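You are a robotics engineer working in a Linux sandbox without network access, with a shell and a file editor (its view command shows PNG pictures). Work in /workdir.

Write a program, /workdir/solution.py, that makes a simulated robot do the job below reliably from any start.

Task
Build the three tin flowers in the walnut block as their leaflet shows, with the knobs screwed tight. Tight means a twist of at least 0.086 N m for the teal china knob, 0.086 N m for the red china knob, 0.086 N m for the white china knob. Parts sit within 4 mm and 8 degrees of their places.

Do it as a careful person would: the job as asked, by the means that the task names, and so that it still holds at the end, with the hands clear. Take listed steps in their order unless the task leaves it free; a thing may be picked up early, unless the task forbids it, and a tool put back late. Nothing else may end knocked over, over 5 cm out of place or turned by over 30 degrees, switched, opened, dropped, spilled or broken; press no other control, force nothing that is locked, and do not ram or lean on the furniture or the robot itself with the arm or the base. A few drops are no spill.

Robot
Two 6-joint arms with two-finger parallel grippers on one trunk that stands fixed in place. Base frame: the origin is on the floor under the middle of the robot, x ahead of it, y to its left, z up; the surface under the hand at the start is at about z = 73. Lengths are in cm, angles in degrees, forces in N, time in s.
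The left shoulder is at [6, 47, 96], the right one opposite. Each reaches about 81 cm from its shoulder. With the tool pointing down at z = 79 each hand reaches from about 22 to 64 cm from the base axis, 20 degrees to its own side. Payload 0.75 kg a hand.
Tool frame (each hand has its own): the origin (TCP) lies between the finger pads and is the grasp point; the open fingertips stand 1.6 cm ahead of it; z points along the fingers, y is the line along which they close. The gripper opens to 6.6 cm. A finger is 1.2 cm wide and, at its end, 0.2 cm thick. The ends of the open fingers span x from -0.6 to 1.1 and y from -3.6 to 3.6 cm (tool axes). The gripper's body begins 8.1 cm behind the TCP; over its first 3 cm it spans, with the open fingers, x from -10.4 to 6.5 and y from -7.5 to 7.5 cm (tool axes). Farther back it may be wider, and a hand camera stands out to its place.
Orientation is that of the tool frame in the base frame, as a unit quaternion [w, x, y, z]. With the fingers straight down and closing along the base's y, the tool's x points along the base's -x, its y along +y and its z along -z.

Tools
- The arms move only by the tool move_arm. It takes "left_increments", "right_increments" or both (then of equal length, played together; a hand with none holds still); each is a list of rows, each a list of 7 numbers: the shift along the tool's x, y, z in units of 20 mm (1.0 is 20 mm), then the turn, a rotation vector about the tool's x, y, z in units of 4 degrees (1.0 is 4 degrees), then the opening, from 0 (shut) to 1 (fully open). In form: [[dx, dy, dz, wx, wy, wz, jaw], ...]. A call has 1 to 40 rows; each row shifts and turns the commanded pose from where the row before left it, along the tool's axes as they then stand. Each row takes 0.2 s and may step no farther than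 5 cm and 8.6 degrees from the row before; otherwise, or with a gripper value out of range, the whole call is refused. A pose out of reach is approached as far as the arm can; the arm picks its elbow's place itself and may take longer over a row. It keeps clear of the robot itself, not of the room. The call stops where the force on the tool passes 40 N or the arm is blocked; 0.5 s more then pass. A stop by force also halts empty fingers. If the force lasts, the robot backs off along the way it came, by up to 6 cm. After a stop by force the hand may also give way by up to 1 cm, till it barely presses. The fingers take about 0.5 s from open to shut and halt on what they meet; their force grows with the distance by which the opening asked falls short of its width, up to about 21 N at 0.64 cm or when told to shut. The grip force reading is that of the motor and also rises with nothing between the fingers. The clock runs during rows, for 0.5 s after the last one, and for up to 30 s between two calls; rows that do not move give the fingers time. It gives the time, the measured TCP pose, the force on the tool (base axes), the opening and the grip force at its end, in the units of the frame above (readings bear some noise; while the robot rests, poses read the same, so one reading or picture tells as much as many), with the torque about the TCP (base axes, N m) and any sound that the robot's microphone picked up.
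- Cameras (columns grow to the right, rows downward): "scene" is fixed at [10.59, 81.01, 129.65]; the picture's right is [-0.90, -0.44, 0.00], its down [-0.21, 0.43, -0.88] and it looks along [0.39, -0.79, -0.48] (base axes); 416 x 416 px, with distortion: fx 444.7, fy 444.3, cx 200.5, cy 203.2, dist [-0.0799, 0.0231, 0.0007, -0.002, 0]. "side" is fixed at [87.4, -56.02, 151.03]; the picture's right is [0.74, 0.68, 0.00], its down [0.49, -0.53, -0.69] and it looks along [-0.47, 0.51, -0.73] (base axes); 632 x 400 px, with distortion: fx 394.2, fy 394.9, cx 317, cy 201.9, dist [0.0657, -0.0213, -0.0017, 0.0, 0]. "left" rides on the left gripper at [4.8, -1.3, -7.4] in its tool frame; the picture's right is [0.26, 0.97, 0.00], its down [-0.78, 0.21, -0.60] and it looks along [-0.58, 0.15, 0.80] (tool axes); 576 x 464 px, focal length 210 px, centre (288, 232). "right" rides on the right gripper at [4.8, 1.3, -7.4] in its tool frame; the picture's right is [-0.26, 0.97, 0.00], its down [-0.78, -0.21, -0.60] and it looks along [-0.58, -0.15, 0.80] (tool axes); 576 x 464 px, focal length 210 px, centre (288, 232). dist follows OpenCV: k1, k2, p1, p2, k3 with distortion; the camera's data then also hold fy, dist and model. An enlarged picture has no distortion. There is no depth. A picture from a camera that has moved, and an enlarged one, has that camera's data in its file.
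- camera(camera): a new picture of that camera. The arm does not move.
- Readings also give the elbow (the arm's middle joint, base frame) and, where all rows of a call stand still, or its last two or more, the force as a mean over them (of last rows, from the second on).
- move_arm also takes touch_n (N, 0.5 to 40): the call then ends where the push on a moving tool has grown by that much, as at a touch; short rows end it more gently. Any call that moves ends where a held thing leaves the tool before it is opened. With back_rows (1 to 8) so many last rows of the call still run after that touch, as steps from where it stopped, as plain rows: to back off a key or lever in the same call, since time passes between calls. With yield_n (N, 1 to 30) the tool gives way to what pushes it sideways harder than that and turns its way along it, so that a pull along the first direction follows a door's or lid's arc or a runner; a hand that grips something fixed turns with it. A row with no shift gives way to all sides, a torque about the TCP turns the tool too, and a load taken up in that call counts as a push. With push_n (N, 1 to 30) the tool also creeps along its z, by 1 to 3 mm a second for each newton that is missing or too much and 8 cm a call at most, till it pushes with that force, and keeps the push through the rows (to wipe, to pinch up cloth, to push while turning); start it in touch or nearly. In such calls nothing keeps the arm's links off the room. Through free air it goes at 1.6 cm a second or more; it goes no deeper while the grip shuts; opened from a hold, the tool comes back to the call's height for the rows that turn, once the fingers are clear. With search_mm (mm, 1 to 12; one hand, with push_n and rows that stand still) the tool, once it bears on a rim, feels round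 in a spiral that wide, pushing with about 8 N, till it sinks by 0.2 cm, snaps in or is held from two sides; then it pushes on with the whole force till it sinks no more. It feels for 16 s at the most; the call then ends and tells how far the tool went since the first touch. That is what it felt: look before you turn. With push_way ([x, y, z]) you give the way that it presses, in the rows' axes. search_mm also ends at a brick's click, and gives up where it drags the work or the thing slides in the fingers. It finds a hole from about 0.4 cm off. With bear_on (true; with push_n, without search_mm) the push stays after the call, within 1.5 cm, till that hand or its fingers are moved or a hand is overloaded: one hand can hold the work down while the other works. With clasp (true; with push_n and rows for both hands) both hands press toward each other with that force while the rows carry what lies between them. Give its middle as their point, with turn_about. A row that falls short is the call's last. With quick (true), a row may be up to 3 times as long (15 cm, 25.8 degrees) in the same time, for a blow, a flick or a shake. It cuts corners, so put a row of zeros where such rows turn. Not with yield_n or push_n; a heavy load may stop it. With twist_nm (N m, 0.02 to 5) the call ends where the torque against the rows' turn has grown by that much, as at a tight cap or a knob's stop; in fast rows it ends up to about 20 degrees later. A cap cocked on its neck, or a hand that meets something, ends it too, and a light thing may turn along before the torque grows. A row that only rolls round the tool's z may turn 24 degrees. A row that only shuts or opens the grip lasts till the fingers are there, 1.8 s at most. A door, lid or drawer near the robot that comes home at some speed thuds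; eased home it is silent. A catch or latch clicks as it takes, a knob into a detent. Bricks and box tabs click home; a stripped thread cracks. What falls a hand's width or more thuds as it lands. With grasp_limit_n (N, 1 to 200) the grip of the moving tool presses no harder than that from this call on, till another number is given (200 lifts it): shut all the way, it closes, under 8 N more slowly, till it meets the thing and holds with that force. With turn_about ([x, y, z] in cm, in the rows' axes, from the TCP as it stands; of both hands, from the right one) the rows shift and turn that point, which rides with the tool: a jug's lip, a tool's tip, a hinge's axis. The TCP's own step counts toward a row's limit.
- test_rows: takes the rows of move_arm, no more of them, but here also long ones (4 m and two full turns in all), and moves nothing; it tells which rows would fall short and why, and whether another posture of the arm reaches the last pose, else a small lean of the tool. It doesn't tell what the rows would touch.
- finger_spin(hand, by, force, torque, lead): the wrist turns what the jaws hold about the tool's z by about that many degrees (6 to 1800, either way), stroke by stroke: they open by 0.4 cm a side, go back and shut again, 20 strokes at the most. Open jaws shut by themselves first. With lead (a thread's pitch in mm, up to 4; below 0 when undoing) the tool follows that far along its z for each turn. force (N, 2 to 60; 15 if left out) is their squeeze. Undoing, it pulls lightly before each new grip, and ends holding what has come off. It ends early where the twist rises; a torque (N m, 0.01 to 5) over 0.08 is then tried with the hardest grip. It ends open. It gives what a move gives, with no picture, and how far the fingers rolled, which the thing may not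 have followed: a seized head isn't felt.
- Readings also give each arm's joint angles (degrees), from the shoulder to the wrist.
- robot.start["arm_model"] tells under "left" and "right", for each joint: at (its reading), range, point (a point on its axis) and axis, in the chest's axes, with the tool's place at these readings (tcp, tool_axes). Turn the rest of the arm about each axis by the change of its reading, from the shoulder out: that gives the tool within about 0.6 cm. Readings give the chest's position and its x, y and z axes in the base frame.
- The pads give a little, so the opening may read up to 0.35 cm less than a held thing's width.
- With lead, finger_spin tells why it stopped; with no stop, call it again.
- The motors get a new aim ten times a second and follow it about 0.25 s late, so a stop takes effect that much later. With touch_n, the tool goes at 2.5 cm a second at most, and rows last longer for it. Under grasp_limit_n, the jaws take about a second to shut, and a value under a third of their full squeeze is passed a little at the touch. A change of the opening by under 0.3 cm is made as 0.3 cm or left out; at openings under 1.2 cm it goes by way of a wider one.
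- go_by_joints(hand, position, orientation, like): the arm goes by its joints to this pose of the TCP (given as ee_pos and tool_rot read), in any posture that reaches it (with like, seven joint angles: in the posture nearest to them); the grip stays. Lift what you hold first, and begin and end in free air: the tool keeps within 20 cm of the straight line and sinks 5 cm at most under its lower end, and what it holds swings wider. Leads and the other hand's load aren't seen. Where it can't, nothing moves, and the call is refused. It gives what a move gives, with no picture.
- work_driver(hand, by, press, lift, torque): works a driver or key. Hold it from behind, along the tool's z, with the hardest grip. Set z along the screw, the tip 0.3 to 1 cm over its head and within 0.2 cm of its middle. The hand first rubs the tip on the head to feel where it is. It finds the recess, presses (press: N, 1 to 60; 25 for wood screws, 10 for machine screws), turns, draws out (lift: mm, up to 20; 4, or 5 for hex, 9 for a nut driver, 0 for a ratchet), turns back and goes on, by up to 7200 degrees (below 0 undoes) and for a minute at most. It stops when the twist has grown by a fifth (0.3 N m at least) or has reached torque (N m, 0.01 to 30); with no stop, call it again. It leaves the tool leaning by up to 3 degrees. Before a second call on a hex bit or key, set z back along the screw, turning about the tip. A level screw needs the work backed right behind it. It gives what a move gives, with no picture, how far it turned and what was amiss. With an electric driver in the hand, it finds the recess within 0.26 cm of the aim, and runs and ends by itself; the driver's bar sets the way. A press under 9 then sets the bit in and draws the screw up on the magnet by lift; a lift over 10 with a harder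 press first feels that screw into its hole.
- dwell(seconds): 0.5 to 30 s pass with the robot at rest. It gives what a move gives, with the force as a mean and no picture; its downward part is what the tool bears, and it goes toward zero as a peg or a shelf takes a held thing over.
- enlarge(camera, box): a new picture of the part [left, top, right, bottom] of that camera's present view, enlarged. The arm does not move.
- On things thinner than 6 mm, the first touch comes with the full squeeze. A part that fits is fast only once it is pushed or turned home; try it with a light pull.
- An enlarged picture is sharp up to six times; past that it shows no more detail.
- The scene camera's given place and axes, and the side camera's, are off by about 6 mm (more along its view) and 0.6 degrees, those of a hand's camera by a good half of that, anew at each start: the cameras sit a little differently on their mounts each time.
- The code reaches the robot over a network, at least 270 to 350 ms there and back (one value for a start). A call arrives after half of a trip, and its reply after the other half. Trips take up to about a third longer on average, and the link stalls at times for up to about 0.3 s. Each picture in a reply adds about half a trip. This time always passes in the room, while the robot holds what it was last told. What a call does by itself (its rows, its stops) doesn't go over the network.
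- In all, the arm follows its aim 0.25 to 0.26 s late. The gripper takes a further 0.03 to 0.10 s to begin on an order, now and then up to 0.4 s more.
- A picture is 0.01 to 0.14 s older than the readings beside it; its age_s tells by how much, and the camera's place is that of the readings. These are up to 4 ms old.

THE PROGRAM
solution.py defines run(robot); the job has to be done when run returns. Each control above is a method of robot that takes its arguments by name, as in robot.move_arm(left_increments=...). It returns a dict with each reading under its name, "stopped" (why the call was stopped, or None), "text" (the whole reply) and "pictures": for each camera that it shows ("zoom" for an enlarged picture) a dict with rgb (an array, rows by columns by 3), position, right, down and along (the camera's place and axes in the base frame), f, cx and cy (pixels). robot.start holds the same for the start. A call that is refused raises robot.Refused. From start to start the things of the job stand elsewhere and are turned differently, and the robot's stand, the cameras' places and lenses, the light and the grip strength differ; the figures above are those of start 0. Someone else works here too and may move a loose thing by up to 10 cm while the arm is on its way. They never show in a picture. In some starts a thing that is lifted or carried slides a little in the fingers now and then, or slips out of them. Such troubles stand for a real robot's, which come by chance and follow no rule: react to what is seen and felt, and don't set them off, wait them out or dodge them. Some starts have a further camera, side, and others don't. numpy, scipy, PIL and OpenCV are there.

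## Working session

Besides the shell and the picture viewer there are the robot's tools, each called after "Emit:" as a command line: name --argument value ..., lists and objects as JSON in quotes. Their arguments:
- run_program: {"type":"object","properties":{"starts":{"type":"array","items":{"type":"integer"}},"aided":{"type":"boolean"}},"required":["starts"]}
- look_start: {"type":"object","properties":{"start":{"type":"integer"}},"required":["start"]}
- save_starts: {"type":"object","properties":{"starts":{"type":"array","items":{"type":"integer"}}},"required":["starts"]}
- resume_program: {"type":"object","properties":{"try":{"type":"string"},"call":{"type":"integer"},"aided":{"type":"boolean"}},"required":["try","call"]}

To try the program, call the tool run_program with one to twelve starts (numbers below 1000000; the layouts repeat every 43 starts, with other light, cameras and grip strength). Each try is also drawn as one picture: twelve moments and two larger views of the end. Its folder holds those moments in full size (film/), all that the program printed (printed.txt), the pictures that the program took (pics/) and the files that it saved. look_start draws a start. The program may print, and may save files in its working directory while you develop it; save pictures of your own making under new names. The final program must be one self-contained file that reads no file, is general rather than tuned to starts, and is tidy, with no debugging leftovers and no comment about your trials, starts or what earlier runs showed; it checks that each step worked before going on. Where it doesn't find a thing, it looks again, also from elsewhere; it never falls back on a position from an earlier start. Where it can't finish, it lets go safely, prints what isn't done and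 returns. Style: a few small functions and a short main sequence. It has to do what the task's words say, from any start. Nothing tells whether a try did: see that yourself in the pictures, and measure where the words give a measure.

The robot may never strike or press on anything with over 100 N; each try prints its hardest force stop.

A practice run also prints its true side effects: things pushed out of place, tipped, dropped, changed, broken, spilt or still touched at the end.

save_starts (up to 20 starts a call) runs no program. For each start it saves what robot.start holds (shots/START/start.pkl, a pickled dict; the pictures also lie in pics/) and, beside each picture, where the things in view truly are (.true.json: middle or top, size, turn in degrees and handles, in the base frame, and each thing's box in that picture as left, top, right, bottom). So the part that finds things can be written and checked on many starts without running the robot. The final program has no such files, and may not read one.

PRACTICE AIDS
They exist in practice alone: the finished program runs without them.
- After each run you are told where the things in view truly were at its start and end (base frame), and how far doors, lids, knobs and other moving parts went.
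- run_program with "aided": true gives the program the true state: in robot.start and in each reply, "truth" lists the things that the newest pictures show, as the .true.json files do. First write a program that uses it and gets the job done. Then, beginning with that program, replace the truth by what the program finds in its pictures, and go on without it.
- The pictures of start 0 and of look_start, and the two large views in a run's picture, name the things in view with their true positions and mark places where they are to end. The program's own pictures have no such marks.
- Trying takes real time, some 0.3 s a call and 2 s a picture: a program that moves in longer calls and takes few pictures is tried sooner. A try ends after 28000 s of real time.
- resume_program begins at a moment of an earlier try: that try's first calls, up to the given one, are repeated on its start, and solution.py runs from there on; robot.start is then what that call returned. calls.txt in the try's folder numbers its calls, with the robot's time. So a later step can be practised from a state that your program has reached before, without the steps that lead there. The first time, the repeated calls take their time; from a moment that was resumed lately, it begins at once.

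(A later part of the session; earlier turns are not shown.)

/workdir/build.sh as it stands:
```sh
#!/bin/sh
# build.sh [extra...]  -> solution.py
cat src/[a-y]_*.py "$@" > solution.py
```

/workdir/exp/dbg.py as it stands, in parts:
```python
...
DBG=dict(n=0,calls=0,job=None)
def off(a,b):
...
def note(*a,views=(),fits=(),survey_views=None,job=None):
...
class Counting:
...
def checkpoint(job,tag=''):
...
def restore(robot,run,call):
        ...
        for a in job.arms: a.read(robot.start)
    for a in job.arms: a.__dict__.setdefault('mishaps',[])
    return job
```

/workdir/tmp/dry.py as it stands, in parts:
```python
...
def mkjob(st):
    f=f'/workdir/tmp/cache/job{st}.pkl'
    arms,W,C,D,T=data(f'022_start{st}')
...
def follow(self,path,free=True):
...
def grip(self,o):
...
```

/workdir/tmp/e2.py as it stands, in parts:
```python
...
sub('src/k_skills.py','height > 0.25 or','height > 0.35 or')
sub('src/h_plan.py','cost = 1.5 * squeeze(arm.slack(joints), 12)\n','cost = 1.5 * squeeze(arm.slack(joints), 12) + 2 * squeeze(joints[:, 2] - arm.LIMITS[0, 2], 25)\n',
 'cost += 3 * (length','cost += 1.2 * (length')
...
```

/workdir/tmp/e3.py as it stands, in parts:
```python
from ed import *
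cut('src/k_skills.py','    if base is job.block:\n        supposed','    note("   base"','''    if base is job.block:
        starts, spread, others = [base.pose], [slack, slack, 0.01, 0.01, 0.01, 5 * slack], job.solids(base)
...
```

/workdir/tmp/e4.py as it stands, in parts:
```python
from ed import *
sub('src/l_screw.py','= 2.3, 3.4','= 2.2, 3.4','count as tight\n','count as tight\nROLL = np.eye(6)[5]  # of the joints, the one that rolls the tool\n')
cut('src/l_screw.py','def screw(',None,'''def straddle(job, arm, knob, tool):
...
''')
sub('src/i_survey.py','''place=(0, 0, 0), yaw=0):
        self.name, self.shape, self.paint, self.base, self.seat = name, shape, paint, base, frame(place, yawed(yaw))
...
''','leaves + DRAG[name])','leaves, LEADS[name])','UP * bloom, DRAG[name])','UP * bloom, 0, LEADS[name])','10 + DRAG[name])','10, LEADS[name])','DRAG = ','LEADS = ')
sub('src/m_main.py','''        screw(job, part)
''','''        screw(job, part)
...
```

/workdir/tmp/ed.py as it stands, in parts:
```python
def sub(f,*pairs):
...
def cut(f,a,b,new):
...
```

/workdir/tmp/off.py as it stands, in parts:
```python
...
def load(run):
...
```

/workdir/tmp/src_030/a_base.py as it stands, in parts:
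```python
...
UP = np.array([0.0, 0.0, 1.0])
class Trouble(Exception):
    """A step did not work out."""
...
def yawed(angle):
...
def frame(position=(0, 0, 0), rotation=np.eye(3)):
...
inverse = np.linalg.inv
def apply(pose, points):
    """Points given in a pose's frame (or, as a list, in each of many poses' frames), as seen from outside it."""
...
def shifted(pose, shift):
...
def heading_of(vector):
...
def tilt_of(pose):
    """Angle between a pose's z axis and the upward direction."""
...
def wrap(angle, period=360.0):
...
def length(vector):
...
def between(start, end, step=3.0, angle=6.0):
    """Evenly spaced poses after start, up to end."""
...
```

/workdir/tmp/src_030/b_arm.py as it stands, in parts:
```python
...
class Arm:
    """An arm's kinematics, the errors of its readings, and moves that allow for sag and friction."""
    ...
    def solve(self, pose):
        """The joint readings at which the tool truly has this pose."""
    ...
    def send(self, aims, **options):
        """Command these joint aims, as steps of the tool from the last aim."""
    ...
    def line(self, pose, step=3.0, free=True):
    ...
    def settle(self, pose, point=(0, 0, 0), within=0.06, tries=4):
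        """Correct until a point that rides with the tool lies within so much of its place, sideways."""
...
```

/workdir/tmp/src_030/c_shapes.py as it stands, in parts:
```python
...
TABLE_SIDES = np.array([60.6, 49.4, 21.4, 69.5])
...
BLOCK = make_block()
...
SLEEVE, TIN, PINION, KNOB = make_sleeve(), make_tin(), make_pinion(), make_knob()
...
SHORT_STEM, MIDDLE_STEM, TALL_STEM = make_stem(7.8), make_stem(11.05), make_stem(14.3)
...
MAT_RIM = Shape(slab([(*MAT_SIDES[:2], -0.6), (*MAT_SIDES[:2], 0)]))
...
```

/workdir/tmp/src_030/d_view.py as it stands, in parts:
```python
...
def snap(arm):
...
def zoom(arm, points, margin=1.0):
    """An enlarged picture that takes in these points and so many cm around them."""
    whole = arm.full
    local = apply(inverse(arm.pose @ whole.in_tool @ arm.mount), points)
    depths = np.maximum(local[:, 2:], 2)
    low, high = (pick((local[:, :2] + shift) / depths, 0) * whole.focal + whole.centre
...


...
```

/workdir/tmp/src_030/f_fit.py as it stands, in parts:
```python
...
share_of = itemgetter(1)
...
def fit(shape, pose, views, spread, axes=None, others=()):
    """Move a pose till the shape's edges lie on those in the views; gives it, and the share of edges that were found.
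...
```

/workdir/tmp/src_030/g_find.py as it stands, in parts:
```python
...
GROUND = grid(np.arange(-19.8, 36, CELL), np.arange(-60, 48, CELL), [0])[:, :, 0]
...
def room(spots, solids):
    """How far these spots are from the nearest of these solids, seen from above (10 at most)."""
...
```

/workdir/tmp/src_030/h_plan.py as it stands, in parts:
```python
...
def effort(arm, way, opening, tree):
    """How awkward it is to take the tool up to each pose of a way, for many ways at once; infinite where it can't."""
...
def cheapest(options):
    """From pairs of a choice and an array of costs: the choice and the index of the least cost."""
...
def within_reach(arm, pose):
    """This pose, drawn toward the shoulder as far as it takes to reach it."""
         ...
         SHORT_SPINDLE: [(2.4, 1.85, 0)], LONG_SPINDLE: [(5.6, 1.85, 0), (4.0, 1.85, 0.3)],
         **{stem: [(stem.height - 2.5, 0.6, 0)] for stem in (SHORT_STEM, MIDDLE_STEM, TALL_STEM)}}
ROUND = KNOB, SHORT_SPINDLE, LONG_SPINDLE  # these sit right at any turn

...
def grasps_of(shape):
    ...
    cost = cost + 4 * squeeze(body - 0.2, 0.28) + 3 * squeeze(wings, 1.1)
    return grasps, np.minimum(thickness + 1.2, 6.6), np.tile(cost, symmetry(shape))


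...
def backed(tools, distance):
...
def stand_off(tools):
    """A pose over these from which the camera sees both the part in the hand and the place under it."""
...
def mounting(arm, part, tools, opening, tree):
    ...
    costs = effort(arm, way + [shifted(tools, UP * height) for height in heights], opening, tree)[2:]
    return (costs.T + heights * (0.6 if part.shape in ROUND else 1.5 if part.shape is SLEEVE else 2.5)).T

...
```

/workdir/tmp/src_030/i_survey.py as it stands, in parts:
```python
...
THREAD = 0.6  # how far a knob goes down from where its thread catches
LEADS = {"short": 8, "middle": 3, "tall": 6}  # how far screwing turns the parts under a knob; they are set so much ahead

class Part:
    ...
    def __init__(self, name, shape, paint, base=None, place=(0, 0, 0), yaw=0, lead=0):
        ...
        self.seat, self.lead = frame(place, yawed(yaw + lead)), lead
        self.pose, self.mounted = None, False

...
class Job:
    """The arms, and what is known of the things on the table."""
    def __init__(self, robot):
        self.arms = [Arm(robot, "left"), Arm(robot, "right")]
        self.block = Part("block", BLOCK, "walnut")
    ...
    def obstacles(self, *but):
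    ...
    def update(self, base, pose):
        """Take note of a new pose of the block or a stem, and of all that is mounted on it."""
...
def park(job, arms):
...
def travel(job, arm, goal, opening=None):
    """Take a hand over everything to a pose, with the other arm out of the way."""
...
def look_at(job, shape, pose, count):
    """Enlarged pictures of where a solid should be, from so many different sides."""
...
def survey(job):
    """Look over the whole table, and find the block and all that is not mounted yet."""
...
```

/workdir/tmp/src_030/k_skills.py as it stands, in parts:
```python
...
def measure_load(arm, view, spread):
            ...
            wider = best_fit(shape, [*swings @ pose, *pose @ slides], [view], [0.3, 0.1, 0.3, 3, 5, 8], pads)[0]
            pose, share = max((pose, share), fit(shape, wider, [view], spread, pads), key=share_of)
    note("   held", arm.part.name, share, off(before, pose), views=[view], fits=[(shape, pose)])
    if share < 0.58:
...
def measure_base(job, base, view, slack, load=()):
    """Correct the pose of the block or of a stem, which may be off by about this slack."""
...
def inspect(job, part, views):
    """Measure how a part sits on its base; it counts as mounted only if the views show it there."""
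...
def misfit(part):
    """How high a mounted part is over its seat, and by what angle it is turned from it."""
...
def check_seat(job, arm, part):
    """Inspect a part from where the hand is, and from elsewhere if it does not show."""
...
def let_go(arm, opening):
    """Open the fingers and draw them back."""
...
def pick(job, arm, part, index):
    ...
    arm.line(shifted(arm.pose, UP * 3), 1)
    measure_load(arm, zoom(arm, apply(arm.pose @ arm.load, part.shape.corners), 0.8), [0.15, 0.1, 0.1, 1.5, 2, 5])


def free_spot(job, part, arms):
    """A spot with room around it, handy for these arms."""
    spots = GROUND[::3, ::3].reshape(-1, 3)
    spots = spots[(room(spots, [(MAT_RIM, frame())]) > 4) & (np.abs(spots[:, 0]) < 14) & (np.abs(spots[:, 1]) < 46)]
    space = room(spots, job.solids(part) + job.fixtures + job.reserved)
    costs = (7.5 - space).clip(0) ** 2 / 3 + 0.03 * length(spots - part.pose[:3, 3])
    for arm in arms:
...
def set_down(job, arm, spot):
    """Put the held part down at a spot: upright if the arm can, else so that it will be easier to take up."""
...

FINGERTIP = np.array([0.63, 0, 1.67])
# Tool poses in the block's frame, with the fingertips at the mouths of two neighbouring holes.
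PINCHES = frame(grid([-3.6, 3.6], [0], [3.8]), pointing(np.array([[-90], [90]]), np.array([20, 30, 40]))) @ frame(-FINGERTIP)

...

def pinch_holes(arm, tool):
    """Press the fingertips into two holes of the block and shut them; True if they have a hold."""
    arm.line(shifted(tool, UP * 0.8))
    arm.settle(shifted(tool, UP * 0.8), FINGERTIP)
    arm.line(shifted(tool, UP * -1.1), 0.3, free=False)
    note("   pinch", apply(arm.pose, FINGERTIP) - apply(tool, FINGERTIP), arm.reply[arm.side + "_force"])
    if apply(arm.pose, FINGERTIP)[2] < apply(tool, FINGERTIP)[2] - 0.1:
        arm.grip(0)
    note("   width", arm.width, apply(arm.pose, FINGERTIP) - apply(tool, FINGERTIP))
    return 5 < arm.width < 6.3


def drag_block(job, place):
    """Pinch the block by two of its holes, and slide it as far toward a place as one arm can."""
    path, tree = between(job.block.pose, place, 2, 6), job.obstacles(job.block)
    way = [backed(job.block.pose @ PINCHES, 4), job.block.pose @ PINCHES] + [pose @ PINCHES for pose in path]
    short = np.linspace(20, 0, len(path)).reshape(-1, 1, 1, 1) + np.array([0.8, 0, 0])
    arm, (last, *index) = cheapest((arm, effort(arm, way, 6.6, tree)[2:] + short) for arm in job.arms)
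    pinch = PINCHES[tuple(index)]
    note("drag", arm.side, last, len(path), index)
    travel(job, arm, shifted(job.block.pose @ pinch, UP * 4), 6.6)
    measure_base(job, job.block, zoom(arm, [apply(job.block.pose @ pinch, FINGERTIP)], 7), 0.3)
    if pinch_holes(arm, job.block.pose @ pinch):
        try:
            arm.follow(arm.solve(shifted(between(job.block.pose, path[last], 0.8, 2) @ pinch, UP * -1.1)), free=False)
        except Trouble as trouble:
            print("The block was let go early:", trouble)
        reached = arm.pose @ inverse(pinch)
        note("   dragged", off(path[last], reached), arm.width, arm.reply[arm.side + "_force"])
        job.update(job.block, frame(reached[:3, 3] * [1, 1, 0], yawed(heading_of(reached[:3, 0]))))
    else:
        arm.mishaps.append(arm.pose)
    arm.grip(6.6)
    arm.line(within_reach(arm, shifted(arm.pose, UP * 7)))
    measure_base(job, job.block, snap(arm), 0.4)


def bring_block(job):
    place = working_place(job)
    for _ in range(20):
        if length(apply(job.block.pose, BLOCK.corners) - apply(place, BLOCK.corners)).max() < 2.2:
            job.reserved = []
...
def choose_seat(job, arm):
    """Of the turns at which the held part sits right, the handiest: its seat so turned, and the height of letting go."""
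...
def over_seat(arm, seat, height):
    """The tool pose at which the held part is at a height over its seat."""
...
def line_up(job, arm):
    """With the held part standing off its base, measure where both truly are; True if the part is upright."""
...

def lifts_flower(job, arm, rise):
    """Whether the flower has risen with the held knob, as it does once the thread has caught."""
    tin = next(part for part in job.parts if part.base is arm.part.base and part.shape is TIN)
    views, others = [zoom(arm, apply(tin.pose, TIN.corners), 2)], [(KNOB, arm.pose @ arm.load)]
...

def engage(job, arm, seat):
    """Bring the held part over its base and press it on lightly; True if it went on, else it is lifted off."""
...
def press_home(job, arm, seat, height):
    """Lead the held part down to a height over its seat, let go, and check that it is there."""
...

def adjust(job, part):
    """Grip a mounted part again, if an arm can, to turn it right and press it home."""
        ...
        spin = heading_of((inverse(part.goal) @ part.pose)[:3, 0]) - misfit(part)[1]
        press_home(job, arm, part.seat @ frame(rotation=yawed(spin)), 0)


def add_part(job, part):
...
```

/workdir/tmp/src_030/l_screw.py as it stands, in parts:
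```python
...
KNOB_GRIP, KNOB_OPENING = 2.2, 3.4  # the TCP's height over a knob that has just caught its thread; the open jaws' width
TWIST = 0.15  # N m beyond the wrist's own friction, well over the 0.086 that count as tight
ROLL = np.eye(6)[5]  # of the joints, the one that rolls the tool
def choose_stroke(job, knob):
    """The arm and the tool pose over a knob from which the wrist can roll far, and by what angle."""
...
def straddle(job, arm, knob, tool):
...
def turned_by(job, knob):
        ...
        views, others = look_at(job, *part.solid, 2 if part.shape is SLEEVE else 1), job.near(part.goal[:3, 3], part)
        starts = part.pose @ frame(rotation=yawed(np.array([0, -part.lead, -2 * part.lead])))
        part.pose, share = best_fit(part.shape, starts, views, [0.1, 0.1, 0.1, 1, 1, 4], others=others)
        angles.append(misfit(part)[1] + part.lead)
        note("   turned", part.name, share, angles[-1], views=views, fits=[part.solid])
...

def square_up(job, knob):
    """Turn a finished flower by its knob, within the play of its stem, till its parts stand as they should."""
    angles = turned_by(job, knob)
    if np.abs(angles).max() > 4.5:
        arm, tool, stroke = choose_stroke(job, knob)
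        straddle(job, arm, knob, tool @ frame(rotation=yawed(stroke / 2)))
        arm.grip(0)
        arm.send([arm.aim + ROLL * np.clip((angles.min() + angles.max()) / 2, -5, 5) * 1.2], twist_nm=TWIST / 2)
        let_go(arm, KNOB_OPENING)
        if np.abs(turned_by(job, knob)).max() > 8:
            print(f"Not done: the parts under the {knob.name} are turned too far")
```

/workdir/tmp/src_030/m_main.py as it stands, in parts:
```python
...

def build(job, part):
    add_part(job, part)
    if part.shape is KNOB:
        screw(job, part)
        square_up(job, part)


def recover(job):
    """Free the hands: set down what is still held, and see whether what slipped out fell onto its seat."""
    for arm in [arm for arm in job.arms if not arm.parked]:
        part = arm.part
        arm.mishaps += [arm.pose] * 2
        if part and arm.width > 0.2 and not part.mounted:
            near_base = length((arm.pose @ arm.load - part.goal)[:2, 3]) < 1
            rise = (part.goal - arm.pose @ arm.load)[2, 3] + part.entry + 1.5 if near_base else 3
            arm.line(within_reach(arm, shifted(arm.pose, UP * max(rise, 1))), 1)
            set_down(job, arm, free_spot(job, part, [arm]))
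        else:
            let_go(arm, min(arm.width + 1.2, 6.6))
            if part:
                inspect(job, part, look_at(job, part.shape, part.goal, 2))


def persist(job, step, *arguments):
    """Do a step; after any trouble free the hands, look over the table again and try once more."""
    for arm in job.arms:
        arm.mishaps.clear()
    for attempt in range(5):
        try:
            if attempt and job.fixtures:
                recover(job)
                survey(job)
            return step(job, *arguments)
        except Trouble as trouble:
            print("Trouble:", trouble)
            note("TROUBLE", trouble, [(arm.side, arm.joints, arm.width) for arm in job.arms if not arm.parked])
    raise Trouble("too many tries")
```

```bash
cd /workdir; cp -r src tmp/src_033; cat > /tmp/e1.py <<'EOF'
import sys;sys.path.insert(0,'/workdir/tmp')
from ed import *
# ---- drag
sub('src/k_skills.py',
"np.array([20, 30, 40])","np.array([30, 40])")
cut('src/k_skills.py','def pinch_holes','def bring_block','''def pinch_holes(arm, tool):
    """Press the fingertips into two holes of the block and shut them; True if they have a hold."""
    arm.line(shifted(tool, UP * 0.8))
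    arm.settle(shifted(tool, UP * 0.8), FINGERTIP)
    arm.line(shifted(tool, UP * -PRESS), 0.3, free=False)
    arm.grip(0)
    note("   pinch", arm.width, apply(arm.pose, FINGERTIP) - apply(tool, FINGERTIP))
    return 5 < arm.width < 6.3


def slide_block(job, arm, pinch, place):
    """Slide the pinched block toward a place, a little at a time, for as long as the fingertips stay in its holes."""
    poses, seated = between(job.block.pose, place, 0.8, 2), apply(arm.pose, FINGERTIP)[2]
    for stretch in np.array_split(poses, len(poses) // 3 + 1):
        try:
            arm.follow(arm.solve(shifted(stretch @ pinch, UP * -PRESS)), free=False)
        except Trouble:
            note("   slipped")
            return
        reached = arm.pose @ inverse(pinch)
        job.update(job.block, frame(reached[:3, 3] * [1, 1, 0], yawed(heading_of(reached[:3, 0]))))
        note("   dragged", off(stretch[-1], reached), arm.width, apply(arm.pose, FINGERTIP)[2] - seated)
        if apply(arm.pose, FINGERTIP)[2] > seated + 0.25 or arm.width < 5:
            return


def drag_block(job, place):
    """Pinch the block by two of its holes, and slide it as far toward a place as one arm can."""
    start, path, tree = job.block.pose, between(job.block.pose, place, 2, 6), job.obstacles(job.block)
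    way = [backed(start @ PINCHES, 4), start @ PINCHES] + [pose @ PINCHES for pose in path]
    short = np.linspace(20, 0, len(path)).reshape(-1, 1, 1, 1)
    arm, (last, *index) = cheapest((arm, effort(arm, way, 6.6, tree)[2:] + short) for arm in job.arms)
    pinch = PINCHES[tuple(index)]
    note("drag", arm.side, last, len(path), index)
    travel(job, arm, shifted(start @ pinch, UP * 4), 6.6)
    measure_base(job, job.block, zoom(arm, [apply(start @ pinch, FINGERTIP)], 7), 0.3)
    if pinch_holes(arm, job.block.pose @ pinch):
        slide_block(job, arm, pinch, path[last])
    arm.grip(6.6)
    arm.line(within_reach(arm, shifted(arm.pose, UP * 7)))
    measure_base(job, job.block, snap(arm), 0.5)
    if length(apply(job.block.pose, BLOCK.corners) - apply(start, BLOCK.corners)).max() < 1.5:
        arm.mishaps += [start @ pinch] * 2


''')
sub('src/k_skills.py',
"FINGERTIP = np.array([0.63, 0, 1.67])\n","FINGERTIP = np.array([0.63, 0, 1.67])\nPRESS = 1.1  # how far below the block's top the fingertips are aimed, so that they bear on it\n",
"    for _ in range(20):\n        if length(apply(job.block","    for _ in range(30):\n        if length(apply(job.block",
# ---- load
"""            pose, share = max((pose, share), fit(shape, wider, [view], spread, pads), key=share_of)
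""","""            wider = fit(shape, wider, [view], spread, pads)
            pose, share = wider if share_of(wider) > min(share + 0.06, max(share, 0.58) + 0.1) else (pose, share)
""".replace("min(share + 0.06, max(share, 0.58) + 0.1)","share + 0.06"),
"""[0.15, 0.1, 0.1, 1.5, 2, 5])
""","""[0.15, 0.1, 0.1, 1.5, 2, 5])
    rise = (arm.pose @ arm.load - pose)[2, 3]
    if rise < 1.8 and tilt_of(pose) < 5:
        arm.line(shifted(arm.pose, UP * -rise), 1, free=False)
        let_go(arm, opening)
        raise Trouble(f"the {part.name} slides in the fingers")
""",
# ---- free spot
"""    spots = GROUND[::3, ::3].reshape(-1, 3)
    spots = spots[(room(spots, [(MAT_RIM, frame())]) > 4) & (np.abs(spots[:, 0]) < 14) & (np.abs(spots[:, 1]) < 46)]
""","""    spots = GROUND[::3, ::3].reshape(-1, 3)
    inland = (TABLE_SIDES - np.c_[spots[:, :2], -spots[:, :2]]).min(1) > 5.5 + part.shape.height
    spots = spots[inland & (room(spots, [(MAT_RIM, frame())]) > 4) & (spots[:, 0] < 14) & (spots[:, 1] > -46)]
""",
'"""A spot with room around it, handy for these arms."""','"""A spot with room around it, well away from the table\'s edges, and handy for these arms."""',
)
cut('src/k_skills.py','def engage','def adjust','''def press_on(arm, tool):
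    """Press the held part lightly on past a tool pose, at which it meets its base; True if it goes on."""
    foot = arm.load[:3, 3]
    arm.line(shifted(tool, UP * 1.5))
    arm.line(shifted(tool, UP * 0.5))
    arm.settle(shifted(tool, UP * 0.5), foot)
    note("   above", apply(arm.pose, foot) - apply(tool, foot))
    for depth in (0.8, 1.2):
        arm.line(shifted(tool, UP * -depth), 0.3, free=False)
        sunk = (apply(tool, foot) - apply(arm.pose, foot))[2]
        note("   engage", apply(arm.pose, foot) - apply(tool, foot), arm.reply[arm.side + "_force"], arm.width)
        if sunk > min(0.62 * depth, 0.75 * arm.part.entry):
            return True
        if sunk < 0.25:
            break
    return False


def lead_down(arm, seat, height):
    """Lead the held part down to a height over its seat; True if the hand got there without being held back."""
    tool = over_seat(arm, seat, height - 0.1)
    arm.line(tool, 0.6, free=False)
    lag = apply(arm.pose, arm.load[:3, 3]) - apply(tool, arm.load[:3, 3])
    note("   home", lag, arm.reply[arm.side + "_force"], arm.width, arm.joints)
    return length(lag[:2]) < 0.6 and lag[2] < 1.1


def engage(job, arm, seat, height):
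    """Bring the held part onto its base and down to a height over its seat; if it does not go, lift it off."""
    part, tool = arm.part, over_seat(arm, seat, arm.part.entry)
    went_on = press_on(arm, tool)
    if not went_on and part.shape is KNOB:
        went_on = lifts_flower(job, arm)
    if went_on and (lead_down(arm, seat, height) or part.base is not job.block):
        return True
    arm.mishaps.append(tool)
    arm.line(shifted(tool, UP * 2), 1)
    return False


def leave(job, arm):
    """Let go of the held part at its seat, and check that it is there."""
    part = arm.part
    part.pose, part.mounted = part.goal, True
    let_go(arm, arm.opening)
    check_seat(job, arm, part)


def mount(job, arm):
    """Lead the held part into its hole or over its stem."""
    for _ in range(7):
        seat, height = choose_seat(job, arm)
        travel(job, arm, stand_off(over_seat(arm, seat, arm.part.entry)))
        if line_up(job, arm) and engage(job, arm, seat, height):
            return leave(job, arm)
    raise Trouble(f"the {arm.part.name} does not go on")


''')
sub('src/k_skills.py',
"        press_home(job, arm, part.seat @ frame(rotation=yawed(spin)), 0)\n","        lead_down(arm, part.seat @ frame(rotation=yawed(spin)), 0)\n        leave(job, arm)\n",
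'''def lifts_flower(job, arm, rise):
    """Whether the flower has risen with the held knob, as it does once the thread has caught."""
''','''def lifts_flower(job, arm):
    """Lift the held knob a little; True if the flower rises with it, as it does once the thread has caught."""
    pressed = arm.pose
    arm.line(shifted(pressed, UP * 1.2))
    rise = (arm.pose - pressed)[2, 3]
''')
# ---- plan
sub('src/h_plan.py',
"""         **{stem: [(stem.height - 2.5, 0.6, 0)] for stem in (SHORT_STEM, MIDDLE_STEM, TALL_STEM)}}
""","""         SHORT_STEM: [(5.3, 0.6, 0)], MIDDLE_STEM: [(6.3, 0.6, 0), (8.5, 0.6, 1)], TALL_STEM: [(7.5, 0.6, 0), (11.5, 0.6, 1.5)]}
""",
"np.minimum(thickness + 1.2, 6.6)","np.clip(thickness + 1.2, 2.6, 6.6)",
"""    return (costs.T + heights""","""    if part.base.shape is BLOCK:
        costs += 4 * (tools[..., 2, 0] > 0.2)  # leaning back, the camera does not see a stem's foot
    return (costs.T + heights""")
sub('src/d_view.py',
'''    """An enlarged picture that takes in these points and so many cm around them."""
    whole = arm.full
    local = apply(inverse(arm.pose @ whole.in_tool @ arm.mount), points)
''','''    """An enlarged picture that takes in these points, but for any deep inside the hand, and so many cm around them."""
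    whole, in_hand = arm.full, apply(inverse(arm.pose), points)
    local = apply(inverse(whole.in_tool @ arm.mount), in_hand[in_hand[:, 2] >= min(-1.5, np.median(in_hand[:, 2]))])
''')
# ---- screw
sub('src/i_survey.py','{"short": 8, "middle": 3, "tall": 6}','{"short": 14, "middle": 5.5, "tall": 6}')
sub('src/l_screw.py',"angles.append(misfit(part)[1] + part.lead)","angles.append(wrap(misfit(part)[1] + part.lead, 360 / part.shape.fold))",
"np.array([0, -part.lead, -2 * part.lead])","np.array([0, -8, -16, -24])")
cut('src/l_screw.py','def square_up',None,'''def square_up(job, knob):
    """Turn a finished flower by its knob, within the play of its stem, till its parts stand as they should."""
    angles = turned_by(job, knob)
    for limit in (4, 6):
        if np.abs(angles).max() > limit:
            arm, tool, stroke = choose_stroke(job, knob)
            straddle(job, arm, knob, tool @ frame(rotation=yawed(stroke / 2)))
            arm.grip(0)
            roll = np.clip(0.6 * (angles.min() + angles.max()), -9, 9)
            arm.send(arm.aim + np.linspace(0, ROLL * roll, 10), twist_nm=TWIST / 2)
            note("   squared", roll, arm.reply["stopped"])
            let_go(arm, KNOB_OPENING)
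            angles = turned_by(job, knob)
    if np.abs(angles).max() > 8:
        print(f"Not done: the parts under the {knob.name} are turned too far")
''')
EOF
python3 /tmp/e1.py; cat tmp/dry.py | head -60
```

```text
import os
from dat import *
import off
G=off.__dict__
exec(open('/workdir/exp/dbg.py').read().replace("def off(","def off_("),G);G['off']=lambda a,b:''
def mkjob(st):
    f=f'/workdir/tmp/cache/job{st}.pkl'
    arms,W,C,D,T=data(f'022_start{st}')
    job=Job.__new__(Job);job.arms=arms;job.block=Part('block',BLOCK,'walnut');job.parts,job.fixtures,job.reserved,job.surveys=list_parts(job.block),[],[],1
    for a in arms: a.parked=True;a.mishaps=[];a.part=a.load=None;a.joints=joints_at(a,*PARKED);a.reply={a.side+'_force':0}
    if os.path.exists(f): LF,ps=pickle.load(open(f,'rb'))
    else:
        LF=find_leaflet(W);job.fixtures=[(FIXTURES,frame()),(LEAFLET,LF)];find_block(job,W);find_racked(job,W,job.parts[:3]);find_loose(job,W+C,job.parts)
        ps=[p.pose for p in(job.block,*job.parts)];pickle.dump((LF,ps),open(f,'wb'))
    job.fixtures=[(FIXTURES,frame()),(LEAFLET,LF)]
    for p,P in zip((job.block,*job.parts),ps): p.pose=P
    return job
def follow(self,path,free=True):
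    global worst
    s=self.slack(np.array(path)).min()
    if s<-5: print('      !slack',s)
    self.joints=np.array(path[-1])
def grip(self,o):
    self.jaw=o/6.6;self.width=o if o else WIDTH[0]
WIDTH=[5.9]
Arm.follow=follow;Arm.grip=grip
_close=close_on
def close(arm,tool,t): WIDTH[0]=t-.1;_close(arm,tool,t);WIDTH[0]=5.9
_route=route
def route2(arm,goal,opening,tree):
    p=_route(arm,goal,opening,tree);g=clearance(arm,p,opening,tree)
    if g.min()<min(g[0],g[-1],.8)-.3: print('      !route gap',g.min(),g[0],g[-1])
    return p
def quiet(*a,**k):
    if a[0]=='stroke': COST.append(f'{a[2][0]}{a[4][0]:.0f}')
    if a[0] in('fetch','pick','drag','set down','   seat') and (V or a[0] in('drag','set down')): print(' ',*map(G['fmt'],a))
    if a[0]=='   seat': COST.append(f'{a[1]:.1f}'+(f'^{a[3]:.1f}' if a[3] else ''))
V=os.environ.get('V');COST=[]
G.update(close_on=close,route=route2,zoom=lambda *a:None,snap=lambda a:None,measure_load=lambda *a:0,measure_base=lambda *a:0,pinch_holes=lambda a,t:(a.line(t),1),fit_lying=lambda s,p,*a:(p,1),inspect=lambda *a:1,examine=lambda *a:1,survey=lambda j:0,note=quiet)
for st in sys.argv[1:]:
    job=mkjob(st);t=time.process_time();COST.clear();print('==',st,[p.name for p in job.parts if p.pose is None],[(p.name,round(tilt_of(p.pose))) for p in job.parts if p.pose is not None and tilt_of(p.pose)>5])
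    try:
        bring_block(job)
        for p in job.parts: add_part(job,p)
        for p in job.parts[-3:]: choose_stroke(job,p)
    except Trouble as e: print('TROUBLE',e)
    print(*COST,f'{time.process_time()-t:.0f}s',flush=True)
```

```bash
cd /workdir; cat > /tmp/e2.py <<'EOF'
import sys;sys.path.insert(0,'/workdir/tmp')
from ed import *
cut('src/m_main.py','def persist',None,'''def persist(job, step, *arguments):
    """Do a step; after any trouble free the hands, look over the table again and try once more."""
    for arm in job.arms:
        arm.mishaps.clear()
    for attempt in range(5):
        try:
            if attempt and job.fixtures:
                recover(job)
                survey(job)
            return step(job, *arguments)
        except (Trouble, job.robot.Refused) as trouble:
            print("Trouble:", trouble)
            note("TROUBLE", trouble, [(arm.side, arm.joints, arm.width) for arm in job.arms if not arm.parked])
    raise Trouble("a step failed five times")


def withdraw(job):
    """Let go of whatever is still held, and take both hands clear."""
    for arm in job.arms:
        try:
            if arm.part:
                free_hand(job, arm)
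        except (Trouble, job.robot.Refused):
            arm.part = None
            arm.grip(arm.opening)
    if job.fixtures:
        park(job, job.arms)


def run(robot):
    job = Job(robot)
    try:
        persist(job, survey)
        persist(job, bring_block)
        for part in job.parts:
            persist(job, build, part)
    except Trouble as trouble:
        print(f"Stopped, because {trouble}. Not done:", ", ".join(part.name for part in job.parts if not part.done))
    withdraw(job)
''')
cut('src/m_main.py','def build','def persist','''def build(job, part):
    add_part(job, part)
    if part.shape is KNOB:
        screw(job, part)
        square_up(job, part)
    part.done = True


def free_hand(job, arm):
    """Set down what a hand still holds; if it has lost a part, see whether that fell onto its seat."""
    part = arm.part
    if part and arm.width > 0.2 and not part.mounted:
        near_base = length((arm.pose @ arm.load - part.goal)[:2, 3]) < 1
        rise = (part.goal - arm.pose @ arm.load)[2, 3] + part.entry + 1.5 if near_base else 3
        arm.line(within_reach(arm, shifted(arm.pose, UP * max(rise, 1))), 1)
        set_down(job, arm, free_spot(job, part, [arm]))
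    else:
        let_go(arm, min(arm.width + 1.2, 6.6))
        if part:
            inspect(job, part, look_at(job, part.shape, part.goal, 2))


def recover(job):
    """Free the hands, and look over the table again."""
    for arm in [arm for arm in job.arms if not arm.parked]:
        arm.mishaps += [arm.pose] * 2
        free_hand(job, arm)
    survey(job)


''')
sub('src/m_main.py',"""                recover(job)
                survey(job)
""","""                recover(job)
""",'"""Do a step; after any trouble free the hands, look over the table again and try once more."""','"""Do a step; after any trouble, recover and try once more."""')
sub('src/i_survey.py',"self.pose, self.mounted = None, False","self.pose, self.mounted, self.done = None, False, False",
'''        self.arms = [Arm(robot, "left"), Arm(robot, "right")]''','''        self.robot, self.arms = robot, [Arm(robot, "left"), Arm(robot, "right")]''')
sub('exp/dbg.py',"    for a in job.arms: a.__dict__.setdefault('mishaps',[])\n","    for a in job.arms: a.__dict__.setdefault('mishaps',[])\n    job.robot=robot\n    for p in job.parts: p.__dict__.setdefault('done',p.mounted)\n")
EOF
python3 /tmp/e2.py
cat > exp/m1.py <<'EOF'
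_run,_persist=run,persist
STOP=None
def persist(job,step,*a):
    _persist(job,step,*a);name=a[0].name if a else step.__name__.split('_')[-1];checkpoint(job,name)
    if name==STOP: raise Trouble('test ends')
def run(robot):
    DBG['budget']=1700
    try: _run(Counting(robot))
    except Budget: print('out of budget')
EOF
echo "STOP='tall stem'" > exp/stop.py
cd tmp; export OMP_NUM_THREADS=1; (V=1 python3 dry.py 0 1 7 > /tmp/d1.txt 2>&1 & V=1 python3 dry.py 4 20 12 > /tmp/d2.txt 2>&1; wait); cat /tmp/d1.txt /tmp/d2.txt | grep -E -A1 "^==|stem|drag |!|TROUBLE|Error|[0-9]s$" | grep -v "^--" | cut -c1-170
```

```text
== 0 [] [("middle flower's spindle", 90), ("tall flower's spindle", 90), ('brass tin', 37)]
  pick white knob right [-7.27 -9.50 -0.04] tilt 0.03 lean 0.00 az 45
  drag left 7 8 (0 1 0)
  fetch short stem ((left True 0.88) (right True inf)) (0.47 0.00)
  pick short stem left [11.97 18.01 -0.00] tilt 0.03 lean 22.50 az 120
     seat 0.47 release 0.00 heading -60.00
  fetch middle stem ((left True 0.00) (right True inf)) (0.00 0.05)
  pick middle stem left [11.99 31.00 -0.00] tilt 0.06 lean 0.00 az 15
     seat 0.00 release 0.00 heading -75.00
  fetch tall stem ((left True 0.09) (right True inf)) (0.05 0.00)
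  pick tall stem left [12.00 24.51 -0.00] tilt 0.03 lean -7.50 az 165
     seat 0.05 release 0.00 heading 75.00
0.5 0.0 0.0 0.2 0.0 2.6^1.4 2.2 2.2 1.7 0.3 0.0 1.3 1.6 1.6 0.0 0.1 0.0 r60 l150 r150 75s
== 1 [] [('brass tin', 37)]
  pick red knob right [-12.99 -15.63  -0.02] tilt 0.06 lean 0.00 az 210
  drag right 6 7 (1 0 0)
  drag right 5 6 (1 0 0)
  fetch short stem ((left True 0.31) (right True inf)) (0.00 0.05)
  pick short stem left [11.98 18.01 -0.00] tilt 0.04 lean -7.50 az 300
     seat 0.05 release 0.00 heading -150.00
  fetch middle stem ((left True 0.97) (right True inf)) (0.56 0.00)
  pick middle stem left [12.01 31.00 -0.00] tilt 0.05 lean 22.50 az 30
     seat 0.56 release 0.00 heading -60.00
  fetch tall stem ((left True 0.09) (right True inf)) (0.05 0.00)
  pick tall stem left [12.02 24.52 -0.00] tilt 0.04 lean -7.50 az 270
     seat 0.13 release 0.00 heading 180.00
0.0 0.6 0.1 0.0 0.2 0.8 0.8 0.4 1.1 0.0 0.0 2.0 1.4 1.4 0.7 0.0 0.0 l60 r150 r150 63s
== 7 [] [("short flower's leaf sleeve", 90)]
  pick tall flower's leaf sleeve left [-6.00 18.90 -0.00] tilt 0.03 lean 0.00 az 180
  drag right 13 14 (0 1 0)
  drag right 12 13 (0 0 0)
  fetch short stem ((left True 1.47) (right True inf)) (0.00 0.06)
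  pick short stem left [12.00 18.00 -0.00] tilt 0.02 lean 30.00 az 90
     seat 0.73 release 0.00 heading -0.00
  fetch middle stem ((left True 0.94) (right True inf)) (0.52 0.00)
  pick middle stem left [12.00 30.99 -0.00] tilt 0.04 lean 22.50 az 30
     seat 0.52 release 0.00 heading -60.00
  fetch tall stem ((left True 0.37) (right True inf)) (0.05 0.00)
  pick tall stem left [12.00 24.50 -0.00] tilt 0.05 lean 15.00 az 75
     seat 0.19 release 0.00 heading -15.00
0.7 0.5 0.2 0.0 0.2 2.2 0.0 0.2 0.2 0.0 0.0 2.0 1.4 1.3 1.3 0.0 0.0 l60 r150 r150 79s
== 4 [] [("tall flower's pinion", 44)]
  pick middle flower's leaf sleeve left [-11.91   8.47  -0.03] tilt 0.08 lean 0.00 az 180
  drag left 5 6 (0 1 0)
  drag left 4 5 (0 1 0)
  fetch short stem ((left True 0.88) (right True inf)) (0.46 0.00)
  pick short stem left [11.98 18.00 -0.00] tilt 0.02 lean 22.50 az 120
     seat 0.46 release 0.00 heading -60.00
  fetch middle stem ((left True 0.00) (right True inf)) (0.00 0.05)
  pick middle stem left [12.02 30.98 -0.00] tilt 0.10 lean 0.00 az 15
     seat 0.00 release 0.00 heading -75.00
  fetch tall stem ((left True 0.09) (right True inf)) (0.05 0.00)
  pick tall stem left [11.96 24.52 -0.00] tilt 0.09 lean -7.50 az 270
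     seat 0.08 release 0.00 heading -180.00
0.5 0.0 0.1 0.2 0.0 2.6^1.4 0.0 0.2 0.0 0.3 0.0 1.3 2.0 3.3 0.4 0.1 0.0 r60 l150 r150 90s
== 20 [] [("short flower's leaf sleeve", 15), ("tall flower's pinion", 50)]
  pick middle flower's leaf sleeve left [-4.59 12.39 -0.01] tilt 0.03 lean 0.00 az 0
  drag right 11 12 (1 0 0)
  fetch short stem ((left True 0.83) (right True inf)) (0.00 0.05)
  pick short stem left [12.01 17.97 -0.00] tilt 0.01 lean 22.50 az 105
     seat 0.41 release 0.00 heading 15.00
  fetch middle stem ((left True 0.88) (right True inf)) (0.46 0.00)
  pick middle stem left [12.02 31.02 -0.00] tilt 0.06 lean 22.50 az 30
     seat 0.46 release 0.00 heading -60.00
  fetch tall stem ((left True 0.09) (right True inf)) (0.05 0.00)
  pick tall stem left [12.00 24.50 -0.00] tilt 0.10 lean -7.50 az 270
     seat 0.06 release 0.00 heading 180.00
0.4 0.5 0.1 0.0 0.2 0.8 0.8 0.2 0.2 0.0 0.0 2.0 1.4 1.4 1.0 0.0 0.0 l60 r150 r150 69s
== 12 [] [("short flower's leaf sleeve", 89)]
  pick tall flower's leaf sleeve left [-10.78  14.99   0.00] tilt 0.00 lean 0.00 az 0
  drag left 5 6 (0 1 0)
  drag left 3 4 (0 1 0)
  fetch short stem ((left True 0.84) (right True inf)) (0.43 0.00)
  pick short stem left [12.00 17.99 -0.00] tilt 0.02 lean 22.50 az 120
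     seat 0.43 release 0.00 heading -60.00
  fetch middle stem ((left True 0.00) (right True inf)) (0.00 0.05)
  pick middle stem left [12.00 31.02 -0.00] tilt 0.05 lean 0.00 az 315
     seat 0.00 release 0.00 heading -135.00
  fetch tall stem ((left True 0.09) (right True inf)) (0.05 0.00)
  pick tall stem left [12.00 24.50 -0.00] tilt 0.02 lean -7.50 az 150
     seat 0.05 release 0.00 heading 60.00
0.4 0.0 0.0 0.2 0.0 2.7 0.2 0.2 0.0 0.1 0.0 1.3 1.6 1.4 0.0 0.1 0.0 r60 l150 r150 85s
```

```bash
cd /workdir; ./build.sh exp/dbg.py exp/m1.py exp/stop.py
```

```text
(no output)
```

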